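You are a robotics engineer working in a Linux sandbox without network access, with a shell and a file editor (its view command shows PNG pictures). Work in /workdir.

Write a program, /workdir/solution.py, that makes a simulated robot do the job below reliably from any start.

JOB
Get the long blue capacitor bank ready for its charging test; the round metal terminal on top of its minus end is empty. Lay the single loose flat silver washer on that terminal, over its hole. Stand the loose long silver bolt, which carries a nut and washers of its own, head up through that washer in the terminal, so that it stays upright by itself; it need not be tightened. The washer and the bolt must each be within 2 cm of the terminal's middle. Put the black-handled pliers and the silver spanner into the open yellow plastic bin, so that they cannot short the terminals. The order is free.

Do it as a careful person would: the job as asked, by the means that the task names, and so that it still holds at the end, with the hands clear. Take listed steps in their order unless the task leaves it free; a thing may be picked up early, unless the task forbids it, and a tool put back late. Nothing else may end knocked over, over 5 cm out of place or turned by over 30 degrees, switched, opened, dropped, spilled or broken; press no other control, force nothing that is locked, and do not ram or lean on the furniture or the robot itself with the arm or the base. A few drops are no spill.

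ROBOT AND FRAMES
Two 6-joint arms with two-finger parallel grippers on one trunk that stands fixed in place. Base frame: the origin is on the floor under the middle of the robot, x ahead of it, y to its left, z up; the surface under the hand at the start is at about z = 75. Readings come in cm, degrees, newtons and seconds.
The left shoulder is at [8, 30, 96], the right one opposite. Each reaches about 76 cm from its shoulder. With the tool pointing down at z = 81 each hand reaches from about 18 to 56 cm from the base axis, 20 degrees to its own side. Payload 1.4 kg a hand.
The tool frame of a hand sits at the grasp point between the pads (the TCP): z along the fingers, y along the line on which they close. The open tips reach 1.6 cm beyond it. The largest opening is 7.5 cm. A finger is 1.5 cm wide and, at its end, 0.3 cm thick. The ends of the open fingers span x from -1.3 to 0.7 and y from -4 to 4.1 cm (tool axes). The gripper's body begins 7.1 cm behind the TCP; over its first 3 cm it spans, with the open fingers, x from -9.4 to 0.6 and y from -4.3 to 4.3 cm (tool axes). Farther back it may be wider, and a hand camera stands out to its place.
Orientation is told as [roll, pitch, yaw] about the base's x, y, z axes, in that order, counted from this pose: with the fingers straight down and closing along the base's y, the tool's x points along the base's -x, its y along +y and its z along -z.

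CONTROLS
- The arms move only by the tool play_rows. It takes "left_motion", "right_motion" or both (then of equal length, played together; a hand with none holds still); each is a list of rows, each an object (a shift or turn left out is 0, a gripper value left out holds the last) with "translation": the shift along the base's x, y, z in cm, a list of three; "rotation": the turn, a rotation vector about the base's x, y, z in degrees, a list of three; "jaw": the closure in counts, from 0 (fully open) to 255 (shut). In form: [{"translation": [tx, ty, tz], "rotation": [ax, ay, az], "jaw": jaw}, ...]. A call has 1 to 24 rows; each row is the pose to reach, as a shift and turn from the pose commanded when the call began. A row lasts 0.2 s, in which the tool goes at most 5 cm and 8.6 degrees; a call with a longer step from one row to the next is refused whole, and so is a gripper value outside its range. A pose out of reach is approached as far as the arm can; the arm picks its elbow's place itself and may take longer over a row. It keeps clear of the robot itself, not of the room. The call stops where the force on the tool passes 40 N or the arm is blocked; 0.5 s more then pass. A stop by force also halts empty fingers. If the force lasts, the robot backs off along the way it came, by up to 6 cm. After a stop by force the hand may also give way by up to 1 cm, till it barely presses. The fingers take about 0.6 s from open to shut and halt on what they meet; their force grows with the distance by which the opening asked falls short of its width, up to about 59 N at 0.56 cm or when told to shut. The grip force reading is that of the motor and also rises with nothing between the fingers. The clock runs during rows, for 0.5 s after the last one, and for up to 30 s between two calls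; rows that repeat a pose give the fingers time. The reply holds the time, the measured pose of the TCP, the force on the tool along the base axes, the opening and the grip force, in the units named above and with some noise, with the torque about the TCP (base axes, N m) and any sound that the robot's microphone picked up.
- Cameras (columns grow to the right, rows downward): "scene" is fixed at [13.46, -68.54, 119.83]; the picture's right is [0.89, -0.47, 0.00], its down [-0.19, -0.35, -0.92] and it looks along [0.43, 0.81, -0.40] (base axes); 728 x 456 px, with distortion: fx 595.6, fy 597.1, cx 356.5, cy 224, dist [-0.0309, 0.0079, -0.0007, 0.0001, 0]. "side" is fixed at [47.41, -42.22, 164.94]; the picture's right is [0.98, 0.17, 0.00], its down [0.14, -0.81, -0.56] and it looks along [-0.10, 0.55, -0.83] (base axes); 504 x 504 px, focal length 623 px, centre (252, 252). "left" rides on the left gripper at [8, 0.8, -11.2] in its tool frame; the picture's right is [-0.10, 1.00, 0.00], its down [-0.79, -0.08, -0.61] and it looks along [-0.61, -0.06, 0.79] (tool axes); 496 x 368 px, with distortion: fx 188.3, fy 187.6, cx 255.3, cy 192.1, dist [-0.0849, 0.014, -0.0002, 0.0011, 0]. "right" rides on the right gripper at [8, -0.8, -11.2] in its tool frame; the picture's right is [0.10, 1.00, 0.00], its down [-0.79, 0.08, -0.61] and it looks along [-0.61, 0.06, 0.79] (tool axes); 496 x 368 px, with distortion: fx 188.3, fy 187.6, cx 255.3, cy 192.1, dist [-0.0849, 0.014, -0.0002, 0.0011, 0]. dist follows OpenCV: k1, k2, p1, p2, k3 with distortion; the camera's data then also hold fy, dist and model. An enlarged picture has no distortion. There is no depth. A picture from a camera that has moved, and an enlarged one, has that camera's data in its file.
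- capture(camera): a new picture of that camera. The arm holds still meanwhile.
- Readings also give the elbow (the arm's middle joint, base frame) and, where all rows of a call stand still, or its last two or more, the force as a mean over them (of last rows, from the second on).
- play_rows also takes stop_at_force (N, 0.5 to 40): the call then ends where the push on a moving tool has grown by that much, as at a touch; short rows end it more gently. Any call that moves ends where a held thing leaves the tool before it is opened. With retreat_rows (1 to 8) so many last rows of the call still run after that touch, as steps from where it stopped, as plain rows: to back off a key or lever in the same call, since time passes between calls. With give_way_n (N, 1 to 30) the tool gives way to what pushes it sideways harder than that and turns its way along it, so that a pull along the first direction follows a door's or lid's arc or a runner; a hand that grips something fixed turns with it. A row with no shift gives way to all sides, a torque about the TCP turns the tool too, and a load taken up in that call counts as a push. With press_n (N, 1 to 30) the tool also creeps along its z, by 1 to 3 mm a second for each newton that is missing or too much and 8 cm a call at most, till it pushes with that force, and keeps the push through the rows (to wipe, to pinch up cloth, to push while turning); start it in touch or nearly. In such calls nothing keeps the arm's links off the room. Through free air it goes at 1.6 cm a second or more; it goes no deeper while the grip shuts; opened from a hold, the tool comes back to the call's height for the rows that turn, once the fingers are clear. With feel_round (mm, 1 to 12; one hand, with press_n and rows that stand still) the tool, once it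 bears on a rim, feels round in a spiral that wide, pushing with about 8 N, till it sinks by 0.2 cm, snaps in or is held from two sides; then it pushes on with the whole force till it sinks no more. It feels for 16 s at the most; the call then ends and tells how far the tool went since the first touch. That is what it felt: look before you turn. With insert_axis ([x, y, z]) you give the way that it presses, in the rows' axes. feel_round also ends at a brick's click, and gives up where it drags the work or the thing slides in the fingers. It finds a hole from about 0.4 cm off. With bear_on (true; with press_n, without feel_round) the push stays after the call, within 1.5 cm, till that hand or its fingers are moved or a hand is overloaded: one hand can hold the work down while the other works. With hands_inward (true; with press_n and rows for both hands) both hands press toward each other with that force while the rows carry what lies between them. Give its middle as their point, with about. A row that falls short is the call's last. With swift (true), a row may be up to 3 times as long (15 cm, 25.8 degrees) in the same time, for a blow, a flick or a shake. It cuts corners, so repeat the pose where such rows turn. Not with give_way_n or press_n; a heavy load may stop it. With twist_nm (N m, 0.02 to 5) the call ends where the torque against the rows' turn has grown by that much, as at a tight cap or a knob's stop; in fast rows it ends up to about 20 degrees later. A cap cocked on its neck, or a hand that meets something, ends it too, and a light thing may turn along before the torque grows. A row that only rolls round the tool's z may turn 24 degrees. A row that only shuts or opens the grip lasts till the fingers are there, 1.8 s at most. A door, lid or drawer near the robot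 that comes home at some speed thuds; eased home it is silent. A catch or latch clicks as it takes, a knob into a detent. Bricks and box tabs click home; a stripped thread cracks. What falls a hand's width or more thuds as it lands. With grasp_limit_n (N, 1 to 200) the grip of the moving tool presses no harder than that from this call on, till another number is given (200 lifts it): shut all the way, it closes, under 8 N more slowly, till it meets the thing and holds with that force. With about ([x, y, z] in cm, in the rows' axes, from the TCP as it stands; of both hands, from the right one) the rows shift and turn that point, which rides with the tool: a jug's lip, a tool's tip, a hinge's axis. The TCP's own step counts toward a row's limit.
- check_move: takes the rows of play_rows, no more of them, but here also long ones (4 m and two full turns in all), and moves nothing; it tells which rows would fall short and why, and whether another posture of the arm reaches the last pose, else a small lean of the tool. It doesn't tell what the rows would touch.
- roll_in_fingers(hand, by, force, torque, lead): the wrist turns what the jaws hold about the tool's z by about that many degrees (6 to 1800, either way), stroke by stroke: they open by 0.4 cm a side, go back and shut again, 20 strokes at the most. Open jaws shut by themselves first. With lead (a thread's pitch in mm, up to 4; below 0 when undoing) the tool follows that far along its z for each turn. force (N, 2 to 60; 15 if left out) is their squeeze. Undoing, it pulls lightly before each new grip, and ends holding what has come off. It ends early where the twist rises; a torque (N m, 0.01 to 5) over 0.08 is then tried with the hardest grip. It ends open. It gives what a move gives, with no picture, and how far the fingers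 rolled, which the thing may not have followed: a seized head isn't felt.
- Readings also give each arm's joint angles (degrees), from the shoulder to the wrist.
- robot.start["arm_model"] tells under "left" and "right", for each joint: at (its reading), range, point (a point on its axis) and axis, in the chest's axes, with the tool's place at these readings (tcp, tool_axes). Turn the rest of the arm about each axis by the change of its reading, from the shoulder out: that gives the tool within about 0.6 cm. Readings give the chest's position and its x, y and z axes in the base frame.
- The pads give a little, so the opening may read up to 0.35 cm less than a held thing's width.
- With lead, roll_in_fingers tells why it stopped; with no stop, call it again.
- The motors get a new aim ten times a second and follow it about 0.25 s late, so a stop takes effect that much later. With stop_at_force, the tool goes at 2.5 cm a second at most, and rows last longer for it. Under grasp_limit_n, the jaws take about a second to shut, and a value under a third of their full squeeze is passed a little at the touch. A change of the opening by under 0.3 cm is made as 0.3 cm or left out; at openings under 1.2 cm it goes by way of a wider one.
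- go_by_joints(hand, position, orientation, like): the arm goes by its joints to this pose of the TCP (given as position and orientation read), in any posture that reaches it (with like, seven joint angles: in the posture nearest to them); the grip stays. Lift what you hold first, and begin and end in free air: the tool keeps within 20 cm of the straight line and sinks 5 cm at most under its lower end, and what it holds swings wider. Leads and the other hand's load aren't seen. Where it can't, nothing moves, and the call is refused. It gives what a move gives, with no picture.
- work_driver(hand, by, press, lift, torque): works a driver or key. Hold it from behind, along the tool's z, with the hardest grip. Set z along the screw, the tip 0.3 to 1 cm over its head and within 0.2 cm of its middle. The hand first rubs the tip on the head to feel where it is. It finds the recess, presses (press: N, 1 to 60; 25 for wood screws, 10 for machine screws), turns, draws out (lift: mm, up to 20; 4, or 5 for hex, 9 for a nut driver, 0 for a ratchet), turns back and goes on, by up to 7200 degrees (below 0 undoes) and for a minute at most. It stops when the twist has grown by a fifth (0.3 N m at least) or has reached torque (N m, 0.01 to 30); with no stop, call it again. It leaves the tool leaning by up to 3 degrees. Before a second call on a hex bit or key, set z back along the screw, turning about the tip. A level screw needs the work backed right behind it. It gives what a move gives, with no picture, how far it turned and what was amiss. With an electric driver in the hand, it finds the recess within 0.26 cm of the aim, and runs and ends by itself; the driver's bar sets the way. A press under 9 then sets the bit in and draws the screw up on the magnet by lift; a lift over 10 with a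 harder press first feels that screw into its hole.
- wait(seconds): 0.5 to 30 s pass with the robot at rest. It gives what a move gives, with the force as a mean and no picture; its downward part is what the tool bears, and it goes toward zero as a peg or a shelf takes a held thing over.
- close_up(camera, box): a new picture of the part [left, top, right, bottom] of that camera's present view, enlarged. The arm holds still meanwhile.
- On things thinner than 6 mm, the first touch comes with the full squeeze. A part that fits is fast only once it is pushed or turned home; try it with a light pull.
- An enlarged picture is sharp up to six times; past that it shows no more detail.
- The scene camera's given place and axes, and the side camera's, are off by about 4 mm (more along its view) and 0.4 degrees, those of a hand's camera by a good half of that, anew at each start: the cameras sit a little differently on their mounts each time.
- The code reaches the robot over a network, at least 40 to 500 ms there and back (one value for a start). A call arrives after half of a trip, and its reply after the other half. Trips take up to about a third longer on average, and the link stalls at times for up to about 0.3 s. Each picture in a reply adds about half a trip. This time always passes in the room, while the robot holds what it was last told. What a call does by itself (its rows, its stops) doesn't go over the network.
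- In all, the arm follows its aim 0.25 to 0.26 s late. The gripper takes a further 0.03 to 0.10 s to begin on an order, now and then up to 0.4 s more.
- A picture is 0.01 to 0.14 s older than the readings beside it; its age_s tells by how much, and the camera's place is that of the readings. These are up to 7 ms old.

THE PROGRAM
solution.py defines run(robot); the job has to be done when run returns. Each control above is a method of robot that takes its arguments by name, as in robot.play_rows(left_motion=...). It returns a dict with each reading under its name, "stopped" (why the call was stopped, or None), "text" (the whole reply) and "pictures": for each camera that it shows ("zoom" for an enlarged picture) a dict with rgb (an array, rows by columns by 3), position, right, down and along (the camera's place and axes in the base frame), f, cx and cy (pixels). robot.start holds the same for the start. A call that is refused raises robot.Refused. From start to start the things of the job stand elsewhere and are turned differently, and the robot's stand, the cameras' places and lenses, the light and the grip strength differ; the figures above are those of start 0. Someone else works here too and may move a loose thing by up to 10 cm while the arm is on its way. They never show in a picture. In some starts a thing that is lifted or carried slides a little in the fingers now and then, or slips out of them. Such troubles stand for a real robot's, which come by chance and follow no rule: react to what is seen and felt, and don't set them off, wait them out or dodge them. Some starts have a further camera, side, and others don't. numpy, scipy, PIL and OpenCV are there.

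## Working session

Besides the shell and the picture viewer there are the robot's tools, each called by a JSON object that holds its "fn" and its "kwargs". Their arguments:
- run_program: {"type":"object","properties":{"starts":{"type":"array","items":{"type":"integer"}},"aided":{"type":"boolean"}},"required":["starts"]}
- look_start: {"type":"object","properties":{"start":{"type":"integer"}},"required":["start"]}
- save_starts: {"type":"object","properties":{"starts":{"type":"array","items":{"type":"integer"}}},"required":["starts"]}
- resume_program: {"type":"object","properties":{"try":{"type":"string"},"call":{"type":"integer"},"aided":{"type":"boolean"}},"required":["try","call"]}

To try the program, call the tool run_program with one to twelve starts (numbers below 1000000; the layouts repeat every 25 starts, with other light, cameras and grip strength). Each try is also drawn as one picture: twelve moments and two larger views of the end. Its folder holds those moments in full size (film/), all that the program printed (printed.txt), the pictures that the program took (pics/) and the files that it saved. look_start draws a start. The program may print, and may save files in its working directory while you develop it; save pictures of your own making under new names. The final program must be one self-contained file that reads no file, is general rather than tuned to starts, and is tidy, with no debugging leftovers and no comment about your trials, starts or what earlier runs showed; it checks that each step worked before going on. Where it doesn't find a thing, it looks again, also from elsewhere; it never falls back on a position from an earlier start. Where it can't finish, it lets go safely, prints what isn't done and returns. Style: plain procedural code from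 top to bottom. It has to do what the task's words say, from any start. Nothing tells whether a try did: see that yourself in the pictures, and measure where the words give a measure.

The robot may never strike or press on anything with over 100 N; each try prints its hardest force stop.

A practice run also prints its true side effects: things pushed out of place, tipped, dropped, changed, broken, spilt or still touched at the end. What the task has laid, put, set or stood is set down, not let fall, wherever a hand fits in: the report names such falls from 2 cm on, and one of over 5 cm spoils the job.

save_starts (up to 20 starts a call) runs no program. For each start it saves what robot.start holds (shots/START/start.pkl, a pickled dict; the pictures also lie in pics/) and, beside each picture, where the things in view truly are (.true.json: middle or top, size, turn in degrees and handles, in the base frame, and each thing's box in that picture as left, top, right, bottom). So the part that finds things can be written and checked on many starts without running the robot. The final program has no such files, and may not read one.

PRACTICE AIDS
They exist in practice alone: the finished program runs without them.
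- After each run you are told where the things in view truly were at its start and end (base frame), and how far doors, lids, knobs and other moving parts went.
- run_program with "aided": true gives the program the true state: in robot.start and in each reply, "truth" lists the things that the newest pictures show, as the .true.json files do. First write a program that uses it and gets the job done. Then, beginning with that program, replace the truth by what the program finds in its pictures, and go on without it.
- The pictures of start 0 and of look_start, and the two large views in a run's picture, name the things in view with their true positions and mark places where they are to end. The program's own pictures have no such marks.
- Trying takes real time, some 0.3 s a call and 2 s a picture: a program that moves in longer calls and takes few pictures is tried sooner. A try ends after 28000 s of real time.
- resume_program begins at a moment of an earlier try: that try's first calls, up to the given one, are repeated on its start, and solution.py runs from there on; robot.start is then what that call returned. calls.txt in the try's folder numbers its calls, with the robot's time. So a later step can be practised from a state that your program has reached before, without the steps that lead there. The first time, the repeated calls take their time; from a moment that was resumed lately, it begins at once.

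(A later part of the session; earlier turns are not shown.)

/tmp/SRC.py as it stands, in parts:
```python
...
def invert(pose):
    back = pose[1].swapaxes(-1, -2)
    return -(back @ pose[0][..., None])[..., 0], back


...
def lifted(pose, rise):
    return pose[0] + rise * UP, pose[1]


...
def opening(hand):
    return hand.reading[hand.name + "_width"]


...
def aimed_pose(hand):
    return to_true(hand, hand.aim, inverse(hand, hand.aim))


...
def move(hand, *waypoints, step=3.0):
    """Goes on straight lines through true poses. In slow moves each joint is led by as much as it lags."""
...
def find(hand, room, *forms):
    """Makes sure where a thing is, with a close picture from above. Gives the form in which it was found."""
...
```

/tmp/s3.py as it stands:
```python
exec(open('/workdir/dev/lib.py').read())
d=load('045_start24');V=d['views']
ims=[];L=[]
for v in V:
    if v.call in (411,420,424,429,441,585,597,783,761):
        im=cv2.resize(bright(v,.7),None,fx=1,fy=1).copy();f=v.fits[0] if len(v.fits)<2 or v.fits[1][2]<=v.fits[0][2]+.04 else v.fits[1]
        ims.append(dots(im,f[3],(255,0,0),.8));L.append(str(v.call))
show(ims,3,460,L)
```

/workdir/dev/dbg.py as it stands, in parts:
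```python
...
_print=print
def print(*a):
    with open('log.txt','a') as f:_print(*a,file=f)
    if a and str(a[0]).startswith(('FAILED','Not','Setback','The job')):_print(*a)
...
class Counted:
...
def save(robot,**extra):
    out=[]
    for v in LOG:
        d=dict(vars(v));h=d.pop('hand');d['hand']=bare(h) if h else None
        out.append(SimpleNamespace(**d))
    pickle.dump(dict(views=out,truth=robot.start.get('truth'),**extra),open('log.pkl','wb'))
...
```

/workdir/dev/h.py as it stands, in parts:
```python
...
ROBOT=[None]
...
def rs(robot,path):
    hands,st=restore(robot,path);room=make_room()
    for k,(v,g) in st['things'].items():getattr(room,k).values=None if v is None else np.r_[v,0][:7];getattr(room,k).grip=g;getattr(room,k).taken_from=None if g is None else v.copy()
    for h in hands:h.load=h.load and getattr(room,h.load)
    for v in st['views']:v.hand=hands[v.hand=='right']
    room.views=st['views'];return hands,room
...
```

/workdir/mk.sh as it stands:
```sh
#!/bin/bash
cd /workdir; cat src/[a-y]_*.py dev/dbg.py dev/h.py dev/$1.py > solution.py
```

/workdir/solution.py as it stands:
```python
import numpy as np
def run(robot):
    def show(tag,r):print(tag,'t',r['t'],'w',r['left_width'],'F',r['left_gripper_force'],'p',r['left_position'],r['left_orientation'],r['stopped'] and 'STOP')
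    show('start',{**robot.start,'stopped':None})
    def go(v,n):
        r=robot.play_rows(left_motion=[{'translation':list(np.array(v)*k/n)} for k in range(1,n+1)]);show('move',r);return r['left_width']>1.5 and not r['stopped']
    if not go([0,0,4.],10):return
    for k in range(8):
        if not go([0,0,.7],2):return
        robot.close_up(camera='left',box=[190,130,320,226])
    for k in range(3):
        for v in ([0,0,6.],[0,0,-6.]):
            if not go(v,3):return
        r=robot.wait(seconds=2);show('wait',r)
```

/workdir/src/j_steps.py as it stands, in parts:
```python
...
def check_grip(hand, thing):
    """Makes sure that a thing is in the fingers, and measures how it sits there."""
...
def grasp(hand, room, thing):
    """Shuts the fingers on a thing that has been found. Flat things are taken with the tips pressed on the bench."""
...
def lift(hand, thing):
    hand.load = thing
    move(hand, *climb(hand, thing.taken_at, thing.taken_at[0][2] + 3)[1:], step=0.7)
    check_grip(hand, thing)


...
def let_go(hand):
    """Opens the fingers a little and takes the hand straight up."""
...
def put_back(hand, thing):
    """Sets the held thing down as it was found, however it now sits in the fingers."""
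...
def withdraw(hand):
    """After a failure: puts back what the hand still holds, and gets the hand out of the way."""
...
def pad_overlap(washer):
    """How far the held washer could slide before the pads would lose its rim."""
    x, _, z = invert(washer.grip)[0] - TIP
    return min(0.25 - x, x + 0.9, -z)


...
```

```bash
cd /workdir && python - <<'EOF'
import cv2,numpy as np,glob
def tile(run,n):
    im=cv2.imread(glob.glob(f'runs/{run}/pics/{n:03d}_*.png')[0])
    im=cv2.resize(im,(380,282),interpolation=cv2.INTER_AREA);cv2.putText(im,run[:3]+' '+str(n),(3,14),0,.5,(0,255,255),1);return im
a=[tile('056_start215',n) for n in (380,390,405,408,509,608,611,712)]
cv2.imwrite('/tmp/a.png',np.vstack([np.hstack(a[i:i+4]) for i in (0,4)]))
EOF
cat src/d_fit.py src/e_things.py
```

```text
# ---------------------------------------------------------------- outlines

def edge_field(rgb, blur=1.2):
    """For each pixel, how clear an edge is there, as a vector at twice the angle of its normal."""
    shade = cv2.GaussianBlur(np.sqrt(rgb.astype(np.float32) + 4), (0, 0), blur)
    dx, dy = cv2.Sobel(shade, cv2.CV_32F, 1, 0), cv2.Sobel(shade, cv2.CV_32F, 0, 1)
    field = np.dstack([(dx * dx - dy * dy).sum(2), 2 * (dx * dy).sum(2)])
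    strength = np.sqrt(np.linalg.norm(field, axis=2)) + 1e-4
    ridge = cv2.morphologyEx(strength, cv2.MORPH_TOPHAT, np.ones((9, 9), np.uint8)) + 1e-4
    peak = cv2.dilate(ridge, np.ones((5, 5), np.uint8))
    grain = max(np.percentile(strength, 40), 0.15)
    return field * ((ridge / strength) ** 2 / (peak * np.hypot(peak, 8 * grain)))[..., None]


def strokes(*lines):
    """The short strokes, as pairs of points, that make up some lines of points."""
    return np.concatenate([np.stack([line[:-1], line[1:]], axis=1) for line in lines])


def polyline(corners, counts):
    corners = np.array(corners, float)
    legs = zip(corners, corners[1:], np.resize(counts, len(corners) - 1))
    return np.vstack([np.linspace(a, b, count, endpoint=False) for a, b, count in legs] + [corners[-1:]])


def arc(view, centre, axis, radius, start=-180, end=180):
    """Part of a circle; its angles count from the side that faces the camera."""
    across = unit(np.cross(axis, view.position - centre))
    angles = np.radians(np.linspace(start, end, (end - start) // 8 + 1))[:, None]
    return centre + radius * (np.cos(angles) * np.cross(across, axis) + np.sin(angles) * across)


def flanks(view, start, end, radius, count):
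    """The two lines that bound a rod in a view."""
    across = radius * unit(np.cross(end - start, view.position - start))
    return [np.linspace(start, end, count) + side * across for side in (-1, 1)]


def outline_pixels(view, outline):
    """Middles of an outline's strokes in a view, and their normals in the form of an edge field.

    Strokes that look very short there count for less.
    """
    ends = project(view, outline)
    x, y = (ends[:, 1] - ends[:, 0] + 1e-6).T
    weights = np.minimum(np.hypot(x, y), 8)
    return ends.mean(1), np.c_[y * y - x * x, -2 * x * y] * (weights / weights.mean() / (x * x + y * y))[:, None]


def sample(field, pixels):
    return cv2.remap(field, np.float32(pixels), None, cv2.INTER_LINEAR)


def fit_outline(views, outline, start, spread, window=own_hand_mask):
    """Searches round the start for the values with which outline(values, view) lies on the views' edges.

    Only edges inside window(view) count. Returns the values, and the share of the outline there that finds an edge.
    """
    random = np.random.default_rng(0)
    masks = [np.float32(window(view) > 0) for view in views]
    fields = [edge_field(view.rgb) * mask[..., None] for view, mask in zip(views, masks)]
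    start, steps = np.array(start, float), np.diag(np.array(spread, float))
    crowd, leader = random.normal(size=(12000, len(start))), np.zeros(len(start))
    for blur in (3.0, 2.5, 2.0, 1.5, 1.0, 0.7, 0.4, 0.2):
        scores, stiffness = -0.001 * (crowd ** 2).sum(1), 4 * np.eye(len(start))
        for view, field in zip(views, fields):
            values = start + leader @ steps
            pixels, normals = outline_pixels(view, outline(values, view))
            nudged = np.array([project(view, outline(values + step / 10, view)).mean(1) for step in steps])
            slopes = (nudged - pixels) * 10
            soft = cv2.GaussianBlur(field, (0, 0), blur) * np.hypot(1, blur / 1.2) if blur > 0.8 else field
            found = sample(soft, pixels + np.tensordot(crowd - leader, slopes, 1))
            scores += found.reshape(len(crowd), -1) @ normals.ravel() / len(pixels) / len(views)
            angles = np.arctan2(normals[:, 1], normals[:, 0]) / 2
            across = slopes[..., 0] * np.cos(angles) + slopes[..., 1] * np.sin(angles)
            stiffness += across @ across.T / len(pixels) / len(views) / blur ** 2
        best = crowd[np.argsort(-scores)[:30]]
        leader = best[0]
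        crowd = np.repeat(best, 80, axis=0)
        crowd += random.multivariate_normal(0 * leader, np.linalg.inv(stiffness), len(crowd))
        crowd[::80] = best
    values, found, seen = start + np.median(best, axis=0) @ steps, 0, 0
    for view, field, mask in zip(views, fields, masks):
        pixels, normals = outline_pixels(view, outline(values, view))
        found += (sample(field, pixels[None])[0] * normals).sum()
        seen += max(sample(mask, pixels[None])[0] @ np.hypot(*normals.T), len(pixels) / 3)
    return values, found / seen


# ---------------------------------------------------------------- things

def fingertip_outline(shift, view):
    lines = [polyline([(0.47, 0.31, 1.45), (0.48, 0.53, 0.2)], 16), polyline([(0.48, 0.12, 1.6), (0.48, 0.23, 1.6)], 6),
             polyline([(0.2, 0.01, 1.58), (-0.62, 0.01, 1.6), (-1.38, 0.0, 0.7)], 8)]
    lines = [(line + [0, view.opening / 2, 0]) * [1, side, 1] for line in lines for side in (-1, 1)]
    return view.tool[0] + (strokes(*lines) - shift) @ view.tool[1].T


# A thing's place is given by seven values: its origin, the two slopes of its upright axis, its heading
# and its state: by how much the pliers' handles are pressed together, or 1 for a spanner on its back.

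def values_pose(values):
    axis = unit(np.r_[values[3:5], 1.0])
    ahead = unit(np.cross(heading(values[5] + 90), axis))
    return values[:3], np.c_[ahead, np.cross(axis, ahead), axis]


def pose_values(pose, state):
    position, rotation = pose
    return np.r_[position, rotation[:2, 2] / rotation[2, 2], bearing(rotation[:, 0]), state]


def mirrored(*lines):
    return [line * [1, side, 1] for line in lines for side in (-1, 1)]


def washer_outline(values, view):
    """The origin is the middle of its top face."""
    top, axis = values[:3], values_pose(values)[1][:, 2]
    rounded, low = top - 0.025 * axis, top - WASHER_HEIGHT * axis
    return strokes(arc(view, top, axis, 1.174, 88, 272), arc(view, rounded, axis, 1.171, -72, 72),
                   arc(view, low, axis, 1.187, -88, 88), arc(view, top, axis, 0.613, -88, 88),
                   arc(view, rounded, axis, 0.626, 112, 248), arc(view, low, axis, 0.616, 132, 228))


def terminal_outline(values, view):
    """The origin is the mouth of its hole."""
    top, axis = values[:3], values_pose(values)[1][:, 2]
    return strokes(arc(view, top, axis, 1.033, -96, 96), arc(view, top, axis, 1.04, 96, 264),
                   arc(view, top - 0.062 * axis, axis, 1.101, -96, 96),
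                   arc(view, top, axis, 0.41, -88, 88), arc(view, top, axis, 0.4, 92, 268))


def hole_outline(mouth, view):
    return strokes(arc(view, mouth, UP, 0.4))


def washer_window(top, view):
    """Where a view shows what lies under the hole of a level washer."""
    masks = [cv2.fillConvexPoly(np.zeros(view.rgb.shape[:2], np.uint8), np.int32(project(view, rim).round()), 1)
             for rim in (arc(view, top - depth * UP, UP, 0.56) for depth in (0, WASHER_HEIGHT))]
    return masks[0] & masks[1]


def bolt_outline(values, view):
    """The origin is its tip. The outline has its big washer, its shank, its flange and its head."""
    tip, axis = values[:3], values_pose(values)[1][:, 2]
    rims = [(0.92, 1.36, -136, 136), (0.66, 1.36, -48, 48), (6.16, 0.88, -96, 96), (6.7, 0.66, 120, 240)]
    return strokes(*(arc(view, tip + along * axis, axis, *size) for along, *size in rims),
                   *flanks(view, tip + 2.4 * axis, tip + 4.8 * axis, 0.38, 12))


# The bolt's own frame in that of the fallen bolt, which rests on its big washer and its flange.
LYING = np.array([3.44, 0.0, 0.31]), turn([0, -95.2, 0])


def fallen_bolt_outline(values, view):
    """The origin is midway between its big washer and its flange; it heads toward its tip."""
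    tip, rotation = compose(values_pose(values), LYING)
    axis = rotation[:, 2]
    rods = [(0.05, 0.55, 0.38, 4), (1.3, 1.85, 0.7, 4), (2.1, 5.8, 0.38, 22), (6.3, 6.75, 0.68, 4)]
    rims = [(0.66, 1.36, -160, 160), (0.92, 1.36, -104, 104), (6.1, 0.88, -96, 96), (6.75, 0.66, -88, 88)]
    sides = [line for start, end, *size in rods for line in flanks(view, tip + start * axis, tip + end * axis, *size)]
    return strokes(*sides, *(arc(view, tip + along * axis, axis, *size) for along, *size in rims))


def ring(x, z, radius, start=-180, end=180):
    return np.array([[x, 0, z] + radius * heading(angle) for angle in range(start, end + 1, 15)])


PLIERS_HALF = strokes(
    polyline([(4.85, -0.5, 0.22), (4.2, -0.82, 0.22), (3.2, -1.12, 0.23), (1.75, -1.26, 0.38), (0.6, -1.23, 0.44)], 4),
    polyline([(-0.7, 1.2, 0.25), (-1.8, 1.12, 0.35), (-2.85, 1.51, 0.07), (-3.7, 1.9, 0.03), (-5.7, 2.61, 0.08),
              (-7.7, 3.08, 0.08), (-9.2, 3.2, 0), (-10.7, 3.13, -0.08), (-11.37, 2.73, -0.2), (-11.47, 2.12, -0.1),
              (-10.7, 1.82, -0.13), (-9.2, 1.96, 0), (-7.7, 1.85, 0.09), (-5.7, 1.39, 0), (-3.7, 0.78, -0.15),
              (-3.05, 0.6, 0), (-1.25, 0.29, 0.2)], 4), ring(0, 0.5, 1.15, 90, 180), ring(0, 0.5, 0.5, 0, 180))
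SPANNER_LINES = strokes(
    *mirrored(polyline([(-6.2, 0.66, 0), (-4.5, 0.58, 0), (0, 0.6, 0), (3, 0.68, 0), (4.7, 0.72, 0), (6, 0.89, 0)], 6)),
    ring(-7.55, 0.37, 1.02), ring(-7.55, 0.37, 0.72), ring(7.42, 0.1, 1.45, 75, 300) + [0, 0.18, 0],
    polyline([(8.3, 1.12, 0.1), (6.98, 0.8, 0.1), (6.85, 0, 0.1), (7.3, -0.56, 0.1), (8.65, -0.18, 0.1)], [5, 3, 3, 5]))
BIN_LINES = strokes(*mirrored(
    polyline([(11.5, 0, 6.9), (11.5, 6, 6.9), (11.5, 6, 12.5), (11.5, 7.2, 12.5), (-11.5, 7.2, 12.5), (-11.5, 0, 12.5)],
             [8, 8, 2, 24, 8]),
    polyline([(11.2, 0, 0), (11.2, 6.9, 0), (-11.2, 6.9, 0), (-11.2, 0, 0)], [4, 12, 4])))


def pliers_outline(values, view):
    """The origin is their pivot; they head toward their jaws."""
    return placed(values_pose(values), np.concatenate(mirrored(PLIERS_HALF @ turn([0, 0, values[6] / 2]).T)))


def spanner_outline(values, view):
    """The origin is the middle of its shank; it heads toward its open end."""
    face = 1 - 2 * values[6]
    return placed(values_pose(values), SPANNER_LINES * [1, face, face])


def bin_outline(values, view):
    """The origin is the middle of its foot; it heads toward its low front."""
    return placed(values_pose(values), BIN_LINES)
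```

View /tmp/a.png

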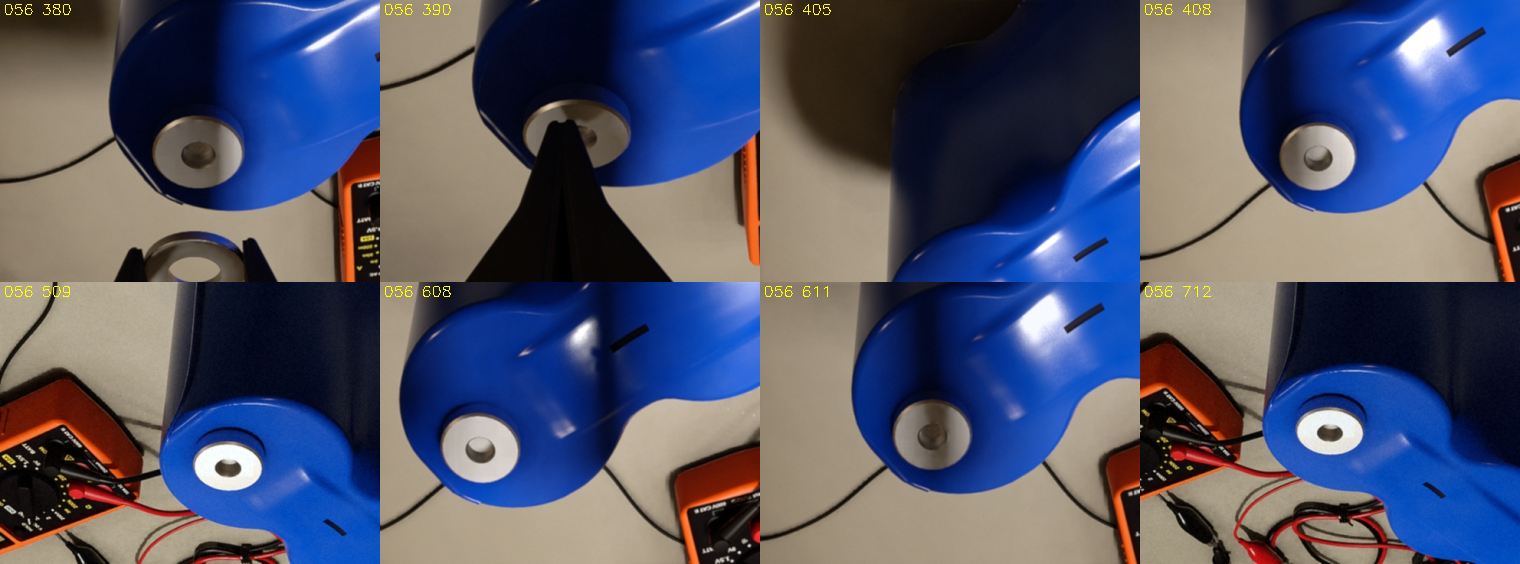

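```bash
cd /workdir && cat > /tmp/lift.py <<'EOF'
import numpy as np
from scipy.spatial.transform import Rotation as R
def run(robot):
    def show(tag,r):print(tag,'t',r['t'],'w',r['left_width'],'F',r['left_gripper_force'],'p',r['left_position'],r['left_orientation'],r['stopped'] and 'STOP')
    show('start',{**robot.start,'stopped':None})
    r=robot.play_rows(left_motion=[{'jaw':150}]*4,grasp_limit_n=200);show('open',r)
    r=robot.play_rows(left_motion=[{'jaw':255}]*4,grasp_limit_n=5);show('shut',r)
    r=robot.play_rows(left_motion=[{'jaw':255}]*4,grasp_limit_n=FORCE);show('shut',r)
    def go(v,n,w=(0,0,0)):
        r=robot.play_rows(left_motion=[{'translation':list(np.array(v)*k/n),'rotation':list(np.array(w)*k/n)} for k in range(1,n+1)]);show('move',r);return r['left_width']>1.5 and not r['stopped']
    if not go([2.0,-1.1,3.],10,(-1.2,-4.8,0)):return
    for k in range(6):
        if not go([0,0,.7],2):return
    for k in range(3):
        for v in ([0,0,6.],[0,0,-6.]):
            if not go(v,3):return
        r=robot.wait(seconds=2);show('wait',r)
EOF
(echo FORCE=5; cat /tmp/lift.py) > solution.py
```

```text
(no output)
```

{"fn": "resume_program", "kwargs": {"try": "056_start215", "call": 223}}

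```text
start 215: the program ran to its end; ended at 502 s after 19 calls; force stops 0; side effects: washer is still touched; picture: runs/060_start215/film.png
truly, at the start (base frame, cm): washer middle [53.0, 5.0, 75.1], turned -90.0 degrees; supercapacitor bank middle [43.5, 29.9, 82.1], turned -82.0 degrees; minus terminal bolt middle [34.0, 20.0, 78.4], turned -90.0 degrees; pliers middle [38.8, 5.1, 75.6], turned 81.0 degrees; parts bin middle [53.0, -17.0, 81.2], turned -90.0 degrees; spanner middle [35.0, -14.8, 75.4], turned -111.0 degrees; minus terminal nut middle [34.0, 20.0, 76.5], turned to 90.0 degrees (shut 0.0, open 12470.0); minus terminal washer middle [34.0, 20.0, 75.8], slid to -0.02 (shut 0.0, open 4.3); marker pen middle [47.0, -39.0, 75.9], turned 7.0 degrees; plus terminal washer middle [41.3, 45.6, 89.4], slid to -0.0 (shut 0.0, open 2.7); plus spring washer middle [41.3, 45.6, 89.6], slid to 0.03 (shut 0.0, open 2.8); plus terminal nut middle [41.3, 45.6, 90.0], turned to 90.0 degrees (shut 0.0, open 7862.0); plus terminal bolt middle [41.3, 45.6, 91.1], turned -82.0 degrees; pen middle [45.0, -46.0, 75.5], turned -6.0 degrees; glass fuse middle [57.0, -28.5, 75.3], turned -65.0 degrees; unmarked bare wire end middle [48.9, 20.4, 75.1], turned -90.0 degrees
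truly, at the end (base frame, cm): washer middle [53.0, 5.0, 79.3], turned -84.0 degrees; supercapacitor bank middle [43.5, 29.9, 82.1], turned -82.0 degrees; minus terminal bolt middle [34.0, 20.0, 78.4], turned -90.0 degrees; pliers middle [52.8, -16.9, 76.3], turned 2.0 degrees; parts bin middle [53.1, -16.7, 81.2], turned -90.0 degrees; spanner middle [52.3, -19.3, 75.8], turned 173.0 degrees; black clip lead middle [58.7, 9.3, 75.2]; black alligator clip middle [45.9, -0.7, 75.6], turned 138.0 degrees; black alligator clip lever middle [45.2, -1.0, 75.6], turned to -0.0 degrees (shut 0.0, open 38.0); black banana plug middle [60.1, 18.2, 78.3], turned -97.0 degrees; unmarked bare wire end middle [48.9, 20.4, 75.1], turned -90.0 degrees; red banana plug middle [60.4, 20.1, 78.3], turned -97.0 degrees; multimeter range dial middle [64.4, 18.7, 78.4], turned to 54.0 degrees (shut 0.0, open 180.0); multimeter middle [66.1, 18.5, 76.6], turned -97.0 degrees; pliers handle middle [52.5, -15.1, 76.1], turned to 0.4 degrees (shut 0.0, open 34.0); black meter lead middle [56.6, 27.2, 76.2]
truly, parts that move: minus terminal nut turns from 0 (shut) to 12470 (open) degrees: 90 at the start, 90 to 90 on the way, 90 at the end; minus terminal washer slides from 0 (shut) to 43 (open) mm: -0.2 at the start, -0.2 to -0.2 on the way, -0.2 at the end; plus terminal washer slides from 0 (shut) to 27 (open) mm: -0 at the start, -0 to -0 on the way, -0 at the end; plus spring washer slides from 0 (shut) to 28 (open) mm: 0.3 at the start, 0.3 to 0.3 on the way, 0.3 at the end; plus terminal nut turns from 0 (shut) to 7862 (open) degrees: 90 at the start, 90 to 90 on the way, 90 at the end; black alligator clip lever turns from 0 (shut) to 38 (open) degrees: -0 at the start, -0 to -0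 on the way, -0 at the end; multimeter range dial turns from 0 (shut) to 180 (open) degrees: 54 at the start, 54 to 54 on the way, 54 at the end; pliers handle turns from 0 (shut) to 34 (open) degrees: 0.4 at the start, 0.4 to 0.4 on the way, 0.4 at the end
start t 468.4 w 2.28 F 10.6 p [53.0, 5.21, 76.63] [-0.5, -16.0, -9.6] None
open t 470.0 w 3.06 F 0.0 p [53.0, 5.41, 76.63] [-0.2, -15.6, -9.5] None
shut t 472.3 w 2.3 F 5.1 p [52.98, 5.28, 76.63] [-0.5, -15.8, -9.5] None
shut t 473.9 w 2.3 F 4.8 p [52.98, 5.28, 76.63] [-0.5, -15.8, -9.5] None
move t 476.7 w 2.3 F 4.8 p [53.44, 5.08, 77.03] [0.1, -16.6, -9.6] None
move t 477.9 w 2.3 F 4.9 p [53.23, 5.25, 77.15] [0.4, -16.0, -9.7] None
move t 479.2 w 2.3 F 5.3 p [53.09, 5.23, 77.47] [0.5, -15.5, -9.8] None
move t 480.4 w 2.3 F 5.4 p [52.87, 5.37, 77.54] [0.7, -15.0, -9.8] None
move t 481.8 w 2.3 F 5.4 p [52.96, 5.38, 78.29] [0.6, -15.1, -9.8] None
move t 483.1 w 2.3 F 4.7 p [52.93, 5.34, 78.94] [0.7, -15.0, -9.8] None
move t 484.4 w 2.3 F 4.9 p [52.92, 5.33, 79.85] [0.7, -15.1, -9.8] None
move t 485.8 w 2.3 F 4.5 p [53.4, 4.94, 87.05] [0.2, -16.5, -9.8] None
move t 487.2 w 2.3 F 5.1 p [52.99, 5.17, 80.76] [0.6, -15.4, -9.9] None
wait t 490.1 w 2.3 F 5.2 p [53.02, 5.17, 80.8] [0.6, -15.4, -9.9] None
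move t 491.5 w 2.3 F 4.5 p [53.31, 4.95, 87.19] [0.2, -16.6, -9.8] None
move t 492.9 w 2.3 F 4.9 p [53.0, 5.17, 80.81] [0.4, -15.9, -9.9] None
wait t 495.8 w 2.3 F 5.0 p [53.0, 5.16, 80.82] [0.4, -16.0, -9.9] None
move t 497.2 w 2.3 F 4.9 p [53.3, 4.97, 87.47] [0.2, -16.6, -9.9] None
move t 498.6 w 2.3 F 4.6 p [52.96, 5.34, 80.91] [0.6, -15.5, -9.8] None
wait t 501.5 w 2.3 F 4.9 p [52.99, 5.33, 80.95] [0.5, -15.6, -9.8] None
```

```bash
cd /workdir && (echo FORCE=12; cat /tmp/lift.py) > solution.py
```

```text
(no output)
```

{"fn": "resume_program", "kwargs": {"try": "056_start215", "call": 223}}

```text
start 215: the program ran to its end; ended at 494 s after 15 calls; force stops 0; side effects: washer tipped; picture: runs/061_start215/film.png
truly, at the start (base frame, cm): washer middle [53.0, 5.0, 75.1], turned -90.0 degrees; supercapacitor bank middle [43.5, 29.9, 82.1], turned -82.0 degrees; minus terminal bolt middle [34.0, 20.0, 78.4], turned -90.0 degrees; pliers middle [38.8, 5.1, 75.6], turned 81.0 degrees; parts bin middle [53.0, -17.0, 81.2], turned -90.0 degrees; spanner middle [35.0, -14.8, 75.4], turned -111.0 degrees; minus terminal nut middle [34.0, 20.0, 76.5], turned to 90.0 degrees (shut 0.0, open 12470.0); minus terminal washer middle [34.0, 20.0, 75.8], slid to -0.02 (shut 0.0, open 4.3); marker pen middle [47.0, -39.0, 75.9], turned 7.0 degrees; plus terminal washer middle [41.3, 45.6, 89.4], slid to -0.0 (shut 0.0, open 2.7); plus spring washer middle [41.3, 45.6, 89.6], slid to 0.03 (shut 0.0, open 2.8); plus terminal nut middle [41.3, 45.6, 90.0], turned to 90.0 degrees (shut 0.0, open 7862.0); plus terminal bolt middle [41.3, 45.6, 91.1], turned -82.0 degrees; pen middle [45.0, -46.0, 75.5], turned -6.0 degrees; glass fuse middle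 [57.0, -28.5, 75.3], turned -65.0 degrees; unmarked bare wire end middle [48.9, 20.4, 75.1], turned -90.0 degrees
truly, at the end (base frame, cm): washer middle [52.3, 4.6, 75.1], turned -83.0 degrees; supercapacitor bank middle [43.5, 29.9, 82.1], turned -82.0 degrees; minus terminal bolt middle [34.0, 20.0, 78.4], turned -90.0 degrees; pliers middle [52.8, -16.9, 76.3], turned 2.0 degrees; parts bin middle [53.1, -16.7, 81.2], turned -90.0 degrees; spanner middle [52.3, -19.3, 75.8], turned 173.0 degrees; black clip lead middle [58.7, 9.3, 75.2]; black alligator clip middle [45.9, -0.7, 75.6], turned 138.0 degrees; black alligator clip lever middle [45.2, -1.0, 75.6], turned to -0.0 degrees (shut 0.0, open 38.0); black banana plug middle [60.1, 18.2, 78.3], turned -97.0 degrees; unmarked bare wire end middle [48.9, 20.4, 75.1], turned -90.0 degrees; red banana plug middle [60.4, 20.1, 78.3], turned -97.0 degrees; multimeter range dial middle [64.4, 18.7, 78.4], turned to 54.0 degrees (shut 0.0, open 180.0); multimeter middle [66.1, 18.5, 76.6], turned -97.0 degrees; pliers handle middle [52.5, -15.1, 76.1], turned to 0.4 degrees (shut 0.0, open 34.0); black meter lead middle [56.6, 27.2, 76.2]
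truly, parts that move: minus terminal nut turns from 0 (shut) to 12470 (open) degrees: 90 at the start, 90 to 90 on the way, 90 at the end; minus terminal washer slides from 0 (shut) to 43 (open) mm: -0.2 at the start, -0.2 to -0.2 on the way, -0.2 at the end; plus terminal washer slides from 0 (shut) to 27 (open) mm: -0 at the start, -0 to -0 on the way, -0 at the end; plus spring washer slides from 0 (shut) to 28 (open) mm: 0.3 at the start, 0.3 to 0.3 on the way, 0.3 at the end; plus terminal nut turns from 0 (shut) to 7862 (open) degrees: 90 at the start, 90 to 90 on the way, 90 at the end; black alligator clip lever turns from 0 (shut) to 38 (open) degrees: -0 at the start, -0 to -0 on the way, -0 at the end; multimeter range dial turns from 0 (shut) to 180 (open) degrees: 54 at the start, 54 to 54 on the way, 54 at the end; pliers handle turns from 0 (shut) to 34 (open) degrees: 0.4 at the start, 0.4 to 0.4 on the way, 0.4 at the end
start t 468.4 w 2.28 F 10.6 p [53.0, 5.21, 76.63] [-0.5, -16.0, -9.6] None
open t 470.0 w 3.06 F 0.0 p [53.0, 5.41, 76.63] [-0.2, -15.6, -9.5] None
shut t 472.3 w 2.3 F 5.1 p [52.98, 5.28, 76.63] [-0.5, -15.8, -9.5] None
shut t 473.9 w 2.28 F 10.0 p [52.98, 5.27, 76.63] [-0.5, -15.8, -9.5] None
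move t 476.7 w 2.28 F 10.0 p [53.39, 5.15, 76.96] [0.0, -16.3, -9.5] None
move t 477.9 w 2.28 F 10.1 p [53.37, 5.29, 77.24] [0.2, -16.2, -9.5] None
move t 479.2 w 2.28 F 10.5 p [53.07, 5.33, 77.14] [0.4, -15.5, -9.7] None
move t 480.4 w 2.28 F 10.2 p [52.98, 5.4, 77.56] [0.5, -15.3, -9.7] None
move t 481.8 w 2.28 F 10.4 p [52.95, 5.42, 78.39] [0.5, -15.3, -9.7] None
move t 483.1 w 2.28 F 9.7 p [52.97, 5.39, 78.93] [0.5, -15.3, -9.7] None
move t 484.3 w 2.28 F 10.1 p [52.96, 5.31, 79.91] [0.5, -15.4, -9.8] None
move t 485.7 w 2.28 F 9.7 p [53.48, 4.88, 87.01] [0.1, -16.8, -9.8] None
move t 487.1 w 2.28 F 10.4 p [53.19, 5.03, 80.92] [0.3, -16.1, -9.8] None
wait t 489.9 w 2.28 F 10.4 p [53.23, 5.07, 80.95] [0.3, -16.1, -9.8] None
move t 491.4 w 2.28 F 9.9 p [53.18, 5.09, 86.46] [0.4, -16.0, -9.8] None
move t 494.1 w 0.0 F 0.0 p [53.14, 5.09, 80.87] [0.2, -16.6, -9.7] STOP
```

```bash
cd /workdir && head -30 dev/s3.py; grep checkpoint runs/054_*/log.txt runs/057_*/log.txt | grep pliers; ls runs/057_start215
```

```text
RES=eval(open('/workdir/dev/res.txt').read())
def go(robot):
    CAP[0]=5000
    hands,room=rs(robot,RES['ck']);hand=hands[0];bolt=room.bolt;rng=np.random.default_rng(RES.get('seed',0))
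    find(hand,room,bolt);grasp(hand,room,bolt);lift(hand,bolt)
    for k in range(RES['n']):
        if not 0.55<invert(bolt.grip)[0][0]<1.7 or abs(invert(bolt.grip)[0][1])>0.3:
            put_back(hand,bolt);let_go(hand);find(hand,room,bolt);grasp(hand,room,bolt);lift(hand,bolt)
        hover(hand,room,bolt,2.4);follow(hand,room.terminal,0.4);g0=invert(bolt.grip)[0]
        pose=plan_rest(hand,room,bolt);r=pose[1];F=np.c_[heading(bearing(r[:,0])),heading(bearing(r[:,1])),UP];T=room.terminal.values[:3]
        tipnow=lambda g:(compose(tool_pose(hand),(g,np.eye(3)))[0]-T)@F
        off=F[:,:2]@rng.uniform(-1,1,2)*RES.get('scatter',0);pose=(pose[0]+off,pose[1])
        settle(hand,lifted(pose,0.7),g0,tries=4);come_to_rest(hand);a=tipnow(g0)
        mode=RES['modes'][k%len(RES['modes'])]
        if mode=='A':
            move(hand,lifted(pose,-0.1),step=0.2);come_to_rest(hand);robot.wait(seconds=2)
        else:move(hand,lifted(pose,RES.get('stop',0.15)),step=0.2)
        b=tipnow(g0);here=tool_pose(hand) if mode=='A' else pose
        stroke(hand,bolt,here,T+off);before=tool_pose(hand)
        move(hand,raised(hand,before,1.8),step=1.1);rise=tool_pose(hand)[0][2]-before[0][2]
        if rise<0.5:
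            move(hand,before,step=1.1)
            move(hand,*(lifted(turned(here,T+off,x),0.2) for x in range(-45,31,15)),step=2.0)
            before=tool_pose(hand);move(hand,raised(hand,before,1.8),step=1.1)
            if tool_pose(hand)[0][2]-before[0][2]<0.5:
                _print('stuck');move(hand,before,step=1.1);move(hand,*(lifted(turned(before,T,x),0.4) for x in range(15,46,15)),step=2.0);move(hand,raised(hand,tool_pose(hand),1.8),step=1.1)
        check_grip(hand,bolt)
        _print(mode,'caught' if rise<0.5 else 'NO    ','in',g0,'above',a,'down',b,'slid',(invert(bolt.grip)[0]-g0))
    put_back(hand,bolt);let_go(hand)
runs/054_start103/log.txt:checkpoint pliers call 174
runs/054_start108/log.txt:checkpoint pliers call 179
runs/054_start117/log.txt:checkpoint pliers call 177
runs/054_start120/log.txt:checkpoint pliers call 181
runs/057_start215/log.txt:checkpoint pliers call 191
bolt.pkl
calls.txt
film
film.png
log.pkl
log.txt
mapped.pkl
pics
pliers.pkl
printed.txt
solution.py
spanner.pkl
washer.pkl
```

```bash
cd /workdir && cat > dev/w1.py <<'EOF'
RES=eval(open('/workdir/dev/res.txt').read())
def go(robot):
    CAP[0]=5000
    hands,room=rs(robot,RES['ck']);hand=hands[0];w=room.washer
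    for F in RES['forces']:
        w.force=F;out=[];t0=None
        try:
            find(hand,room,w)
            for _ in range(3):
                grasp(hand,room,w)
                if pad_overlap(w)>RES.get('least',0.1):break
            g=invert(w.grip)[0]-TIP;t0=hand.reading['t'];lift(hand,w);top=aimed_pose(hand)
            for k in range(RES['n']):
                move(hand,lifted(top,-1.2),(top[0]+[-2,0,0],top[1]),top,step=2.5)
                if k%2==0:
                    check_grip(hand,w);q=invert(w.grip)[0]-TIP;out.append('(%.2f %.2f %.0f)'%(q[0],q[2],np.degrees(np.hypot(*w.values[3:5]))))
            t=hand.reading['t']-t0;wd=opening(hand)
            put_back(hand,w);let_go(hand);_print('F',F,'held %.0f s'%t,g[[0,2]],wd,*out)
        except Failed as e:
            _print('F',F,'LOST %.0f s'%(hand.reading['t']-(t0 or 0)),g[[0,2]],str(e)[:30],*out);withdraw(hand)
def run(robot):
    robot=Counted(robot);ROBOT[0]=robot
    try:go(robot)
    finally:save(robot)
EOF
echo "dict(ck='/workdir/runs/057_start215/pliers.pkl',forces=[12,5,12,5,25,12,5,25],n=13)" > dev/res.txt; ./mk.sh w1
```

```text
(no output)
```

{"fn": "resume_program", "kwargs": {"try": "057_start215", "call": 191}}

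```text
start 215: the program ran to its end; ended at 1365 s after 622 calls; force stops 0; side effects: none; picture: runs/062_start215/film.png
truly, at the start (base frame, cm): washer middle [53.0, 5.0, 75.1], turned -90.0 degrees; supercapacitor bank middle [43.5, 29.9, 82.1], turned -82.0 degrees; minus terminal bolt middle [34.0, 20.0, 78.4], turned -90.0 degrees; pliers middle [38.8, 5.1, 75.6], turned 81.0 degrees; parts bin middle [53.0, -17.0, 81.2], turned -90.0 degrees; spanner middle [35.0, -14.8, 75.4], turned -111.0 degrees; minus terminal nut middle [34.0, 20.0, 76.5], turned to 90.0 degrees (shut 0.0, open 12470.0); minus terminal washer middle [34.0, 20.0, 75.8], slid to -0.02 (shut 0.0, open 4.3); marker pen middle [47.0, -39.0, 75.9], turned 7.0 degrees; plus terminal washer middle [41.3, 45.6, 89.4], slid to -0.0 (shut 0.0, open 2.7); plus spring washer middle [41.3, 45.6, 89.6], slid to 0.03 (shut 0.0, open 2.8); plus terminal nut middle [41.3, 45.6, 90.0], turned to 90.0 degrees (shut 0.0, open 7862.0); plus terminal bolt middle [41.3, 45.6, 91.1], turned -82.0 degrees; pen middle [45.0, -46.0, 75.5], turned -6.0 degrees; glass fuse middle [57.0, -28.5, 75.3], turned -65.0 degrees; unmarked bare wire end middle [48.9, 20.4, 75.1], turned -90.0 degrees
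truly, at the end (base frame, cm): washer middle [53.4, -0.1, 75.1], turned -95.0 degrees; supercapacitor bank middle [43.5, 29.9, 82.1], turned -82.0 degrees; minus terminal bolt middle [34.0, 20.0, 78.4], turned -90.0 degrees; pliers middle [52.5, -17.3, 76.3], turned -1.0 degrees; parts bin middle [53.1, -16.9, 81.2], turned -90.0 degrees; spanner middle [51.5, -19.5, 75.8], turned 174.0 degrees; plus terminal bolt middle [41.3, 45.6, 91.1], turned -82.0 degrees; plus terminal nut middle [41.3, 45.6, 90.0], turned to 90.0 degrees (shut 0.0, open 7862.0); plus spring washer middle [41.3, 45.6, 89.6], slid to 0.03 (shut 0.0, open 2.8); plus terminal washer middle [41.3, 45.6, 89.4], slid to -0.0 (shut 0.0, open 2.7); minus terminal nut middle [34.0, 20.0, 76.5], turned to 90.0 degrees (shut 0.0, open 12470.0); minus terminal washer middle [34.0, 20.0, 75.8], slid to -0.02 (shut 0.0, open 4.3); marker pen middle [47.0, -39.0, 75.9], turned 7.0 degrees; pen middle [45.0, -46.0, 75.5], turned -6.0 degrees; adapter plus wire middle [51.4, 39.0, 75.4]; unmarked bare wire end middle [48.9, 20.4, 75.1], turned -90.0 degrees
truly, parts that move: minus terminal nut turns from 0 (shut) to 12470 (open) degrees: 90 at the start, 90 to 90 on the way, 90 at the end; minus terminal washer slides from 0 (shut) to 43 (open) mm: -0.2 at the start, -0.2 to -0.2 on the way, -0.2 at the end; plus terminal washer slides from 0 (shut) to 27 (open) mm: -0 at the start, -0 to -0 on the way, -0 at the end; plus spring washer slides from 0 (shut) to 28 (open) mm: 0.3 at the start, 0.3 to 0.3 on the way, 0.3 at the end; plus terminal nut turns from 0 (shut) to 7862 (open) degrees: 90 at the start, 90 to 90 on the way, 90 at the end; pliers handle turns from 0 (shut) to 34 (open) degrees: 5 at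 the start, -0 to 5 on the way, 0 at the end; black alligator clip lever turns from 0 (shut) to 38 (open) degrees: -0 at the start, -0 to -0 on the way, -0 at the end; fan rotor turns from 0 (shut) to 360 (open) degrees: -0 at the start, -0 to -0 on the way, -0 at the end
F 12 LOST 58 s [-0.17 -0.24] stopped in row 4 (left hand):  (-0.18 -0.17 2) (-0.17 -0.13 2) (-0.20 -0.17 2) (-0.17 -0.20 2) (-0.20 -0.13 2) (-0.17 -0.14 2) (-0.13 -0.06 1)
F 5 held 53 s [-0.06 -0.28] 2.28 (-0.07 -0.24 1) (-0.01 -0.27 1) (-0.04 -0.21 1) (-0.07 -0.19 1) (-0.04 -0.10 3) (-0.02 -0.13 3) (-0.02 -0.12 3)
F 12 held 52 s [ 0.04 -0.26] 2.28 (-0.01 -0.19 2) (0.05 -0.24 2) (0.07 -0.31 1) (0.07 -0.30 1) (-0.05 -0.15 2) (0.02 -0.18 5) (0.04 -0.18 5)
F 5 LOST 59 s [-0.11 -0.2 ] stopped in row 4 (left hand):  (-0.14 -0.23 2) (-0.14 -0.20 1) (-0.09 -0.23 2) (-0.09 -0.26 2) (-0.08 -0.22 1) (-0.12 -0.25 2) (-0.09 -0.26 1)
F 25 LOST 11 s [-0.14 -0.23] stopped in row 4 (left hand): 
F 12 held 53 s [-0.12 -0.22] 2.28 (-0.10 -0.22 1) (-0.10 -0.23 1) (-0.08 -0.30 0) (-0.11 -0.24 1) (-0.24 -0.03 2) (-0.15 -0.24 1) (-0.10 -0.22 1)
F 5 LOST 17 s [-0.21 -0.19] stopped in row 4 (left hand):  (-0.20 -0.21 1)
F 25 LOST 17 s [ 0.   -0.28] stopped in row 4 (left hand):  (0.03 -0.25 1)
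```

```bash
cd /workdir && grep -B3 -A1 "left the tool" runs/062_start215/log.txt | cut -c1-170 | head -40; echo "dict(ck='/workdir/runs/054_start108/pliers.pkl',forces=[12,5,12,5,25,12,5,25],n=13)" > dev/res.txt; ./mk.sh w1
```

```text
  269 washer held 0.54 0.54 [53.01  4.66 78.46  0.    0.03  0.14  0.  ] w 2.28 in [0.31 0.04 1.46]
  274 washer held 0.60 0.60 [53.16  4.57 78.65  0.01  0.02  0.08  0.  ] w 2.25 in [0.35 0.03 1.54]
  277 washer held 0.61 0.61 [53.14  4.58 78.65  0.01  0.02  0.08  0.  ] w 2.25 in [0.36 0.03 1.51]
   call 278 play_rows stopped: stopped in row 4 (left hand): the held thing left the tool; the commanded pose is now the measured one
  280 washer held [53.14  4.58 78.65  0.01  0.02  0.08  0.  ] w 0.0 in [0.36 0.03 1.51]
--
  553 washer held 0.54 0.53 [53.14  2.29 78.69 -0.02  0.02 -0.06  0.  ] w 2.28 in [0.36 0.02 1.35]
  559 washer held 0.53 0.53 [53.22  2.23 78.52 -0.02  0.01  0.04  0.  ] w 2.28 in [0.39 0.04 1.34]
  562 washer held 0.53 0.53 [53.22  2.24 78.51 -0.03  0.    0.04  0.  ] w 2.28 in [0.38 0.04 1.34]
   call 563 play_rows stopped: stopped in row 4 (left hand): the held thing left the tool; the commanded pose is now the measured one
  571 washer ok   0.57 [52.79  2.08 74.93  0.    0.    0.04  0.  ] d [-0.36 -0.3  -0.32  0.  ] w 7.47 tip [45.03  7.08 99.77]
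--
     settle 1 [-0.    0.01 -0.03]
  599 washer held 0.69 0.68 [52.7   2.44 75.03  0.01 -0.    0.04  0.  ] w 2.23 in [0.34 0.03 1.37]
  604 washer held 0.58 0.57 [52.72  2.49 77.49  0.   -0.01  0.08  0.  ] w 2.23 in [0.31 0.04 1.4 ]
   call 605 play_rows stopped: stopped in row 4 (left hand): the held thing left the tool; the commanded pose is now the measured one
  613 washer ok   0.58 [52.91  1.84 74.85  0.    0.    0.08  0.  ] d [-0.13 -0.31 -0.4   0.  ] w 7.5 tip [44.95  7.35 99.69]
--
  730 washer held 0.73 0.72 [52.96  2.05 75.03  0.01  0.    0.08  0.  ] w 2.3 in [0.27 0.03 1.41]
  734 washer held 0.51 0.51 [53.14  2.01 78.03 -0.   -0.01  0.14  0.  ] w 2.3 in [0.3  0.03 1.34]
  738 washer held 0.56 0.56 [53.18  1.84 78.69 -0.02  0.02  0.11  0.  ] w 2.3 in [0.28 0.03 1.39]
   call 740 play_rows stopped: stopped in row 4 (left hand): the held thing left the tool; the commanded pose is now the measured one
  748 washer ok   0.58 [52.63  1.98 74.94  0.    0.    0.11  0.  ] d [-0.56 -0.11 -0.31  0.  ] w 7.47 tip [44.88  7.12 99.46]
--
  783 washer held 0.65 0.65 [52.49  2.23 75.03  0.01 -0.    0.11  0.  ] w 2.23 in [0.48 0.02 1.32]
  787 washer held 0.54 0.54 [52.2   2.39 77.67  0.01 -0.01  0.05  0.  ] w 2.23 in [0.5  0.02 1.31]
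  792 washer held 0.52 0.52 [52.46  2.13 78.42 -0.01  0.    0.08  0.  ] w 2.23 in [0.51 0.02 1.35]
   call 794 play_rows stopped: stopped in row 4 (left hand): the held thing left the tool; the commanded pose is now the measured one
  796 washer held [52.46  2.13 78.42 -0.01  0.    0.08  0.  ] w 0.0 in [0.51 0.02 1.35]
```

{"fn": "resume_program", "kwargs": {"try": "054_start108", "call": 179}}

```text
start 108: the program ran to its end; ended at 1139 s after 621 calls; force stops 0; side effects: none; picture: runs/063_start108/film.png
truly, at the start (base frame, cm): washer middle [53.0, 5.0, 75.1], turned -90.0 degrees; supercapacitor bank middle [43.5, 29.9, 82.1], turned -82.0 degrees; minus terminal bolt middle [34.0, 20.0, 78.4], turned -90.0 degrees; pliers middle [33.7, 6.5, 75.6], turned 90.0 degrees; parts bin middle [54.3, -13.2, 81.2], turned 89.0 degrees; spanner middle [35.6, -13.2, 75.4], turned 94.0 degrees; minus terminal nut middle [34.0, 20.0, 76.5], turned to 90.0 degrees (shut 0.0, open 12470.0); minus terminal washer middle [34.0, 20.0, 75.8], slid to -0.02 (shut 0.0, open 4.3); marker pen middle [47.0, -39.0, 75.9], turned 7.0 degrees; plus terminal washer middle [41.3, 45.6, 89.4], slid to -0.0 (shut 0.0, open 2.7); plus spring washer middle [41.3, 45.6, 89.6], slid to 0.03 (shut 0.0, open 2.8); plus terminal nut middle [41.3, 45.6, 90.0], turned to 90.0 degrees (shut 0.0, open 7862.0); plus terminal bolt middle [41.3, 45.6, 91.1], turned -82.0 degrees; pen middle [45.0, -46.0, 75.5], turned -6.0 degrees; glass fuse middle [57.0, -28.5, 75.3], turned -65.0 degrees; ceramic fuse middle [61.0, -29.7, 75.3], turned -105.0 degrees
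truly, at the end (base frame, cm): washer middle [53.0, 3.9, 75.1], turned -117.0 degrees; supercapacitor bank middle [43.5, 29.9, 82.1], turned -82.0 degrees; minus terminal bolt middle [34.0, 20.0, 78.4], turned -90.0 degrees; pliers middle [53.2, -14.8, 76.1], turned 5.0 degrees; parts bin middle [54.3, -13.2, 81.2], turned 89.0 degrees; spanner middle [54.2, -11.2, 75.8], turned 1.0 degrees; black alligator clip middle [45.9, -0.7, 75.6], turned 138.0 degrees; black alligator clip lever middle [45.2, -1.0, 75.6], turned to -0.0 degrees (shut 0.0, open 38.0); black clip lead middle [58.7, 9.3, 75.2]; black banana plug middle [60.1, 18.2, 78.3], turned -97.0 degrees; red banana plug middle [60.4, 20.1, 78.3], turned -97.0 degrees; multimeter range dial middle [64.4, 18.7, 78.4], turned to 54.0 degrees (shut 0.0, open 180.0); pliers handle middle [52.9, -13.1, 76.5], turned to -0.0 degrees (shut 0.0, open 34.0); multimeter middle [66.1, 18.5, 76.6], turned -97.0 degrees; marker pen middle [47.0, -39.0, 75.9], turned 7.0 degrees; pen middle [45.0, -46.0, 75.5], turned -6.0 degrees
truly, parts that move: minus terminal nut turns from 0 (shut) to 12470 (open) degrees: 90 at the start, 90 to 90 on the way, 90 at the end; minus terminal washer slides from 0 (shut) to 43 (open) mm: -0.2 at the start, -0.2 to -0.2 on the way, -0.2 at the end; plus terminal washer slides from 0 (shut) to 27 (open) mm: -0 at the start, -0 to -0 on the way, -0 at the end; plus spring washer slides from 0 (shut) to 28 (open) mm: 0.3 at the start, 0.3 to 0.3 on the way, 0.3 at the end; plus terminal nut turns from 0 (shut) to 7862 (open) degrees: 90 at the start, 90 to 90 on the way, 90 at the end; pliers handle turns from 0 (shut) to 34 (open) degrees: 4.6 at the start, -0 to 4.6 on the way, -0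 at the end; black alligator clip lever turns from 0 (shut) to 38 (open) degrees: -0 at the start, -0 to -0 on the way, -0 at the end; multimeter range dial turns from 0 (shut) to 180 (open) degrees: 54 at the start, 54 to 54 on the way, 54 at the end
F 12 LOST 4 s [-0.23 -0.22] stopped in row 11 (left hand):
F 5 LOST 34 s [-0.19 -0.21] stopped in row 4 (left hand):  (-0.23 -0.17 1) (-0.22 -0.19 1) (-0.20 -0.17 1) (-0.23 -0.10 1) (-0.25 -0.11 1)
F 12 LOST 40 s [-0.17 -0.24] stopped in row 4 (left hand):  (-0.24 -0.14 2) (-0.27 -0.10 1) (-0.28 -0.07 1) (-0.26 -0.12 2) (-0.28 -0.15 1) (-0.24 -0.18 1)
F 5 held 42 s [ 0.09 -0.28] 2.27 (0.07 -0.29 1) (0.05 -0.27 1) (0.03 -0.24 1) (0.05 -0.24 1) (0.03 -0.24 1) (0.06 -0.28 1) (0.07 -0.32 1)
F 25 LOST 3 s [-0.02 -0.26] stopped in row 10 (left hand):
F 12 held 43 s [-0.15 -0.21] 2.27 (-0.17 -0.18 1) (-0.14 -0.24 1) (-0.18 -0.20 1) (-0.17 -0.18 1) (-0.19 -0.14 1) (-0.19 -0.16 1) (-0.20 -0.15 1)
F 5 held 44 s [-0.14 -0.21] 2.27 (-0.23 -0.18 1) (-0.22 -0.20 1) (-0.19 -0.22 1) (-0.20 -0.19 1) (-0.22 -0.21 1) (-0.25 -0.16 1) (-0.25 -0.14 1)
F 25 held 42 s [-0.21 -0.2 ] 2.23 (-0.22 -0.23 1) (-0.24 -0.14 1) (-0.18 -0.19 1) (-0.22 -0.18 1) (-0.26 -0.15 1) (-0.23 -0.20 1) (-0.24 -0.12 1)
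```

```bash
cd /workdir; echo "dict(ck='/workdir/runs/054_start117/pliers.pkl',forces=[12,5,12,25,12,12,25],n=13)" > dev/res.txt; ./mk.sh w1
```

```text
(no output)
```

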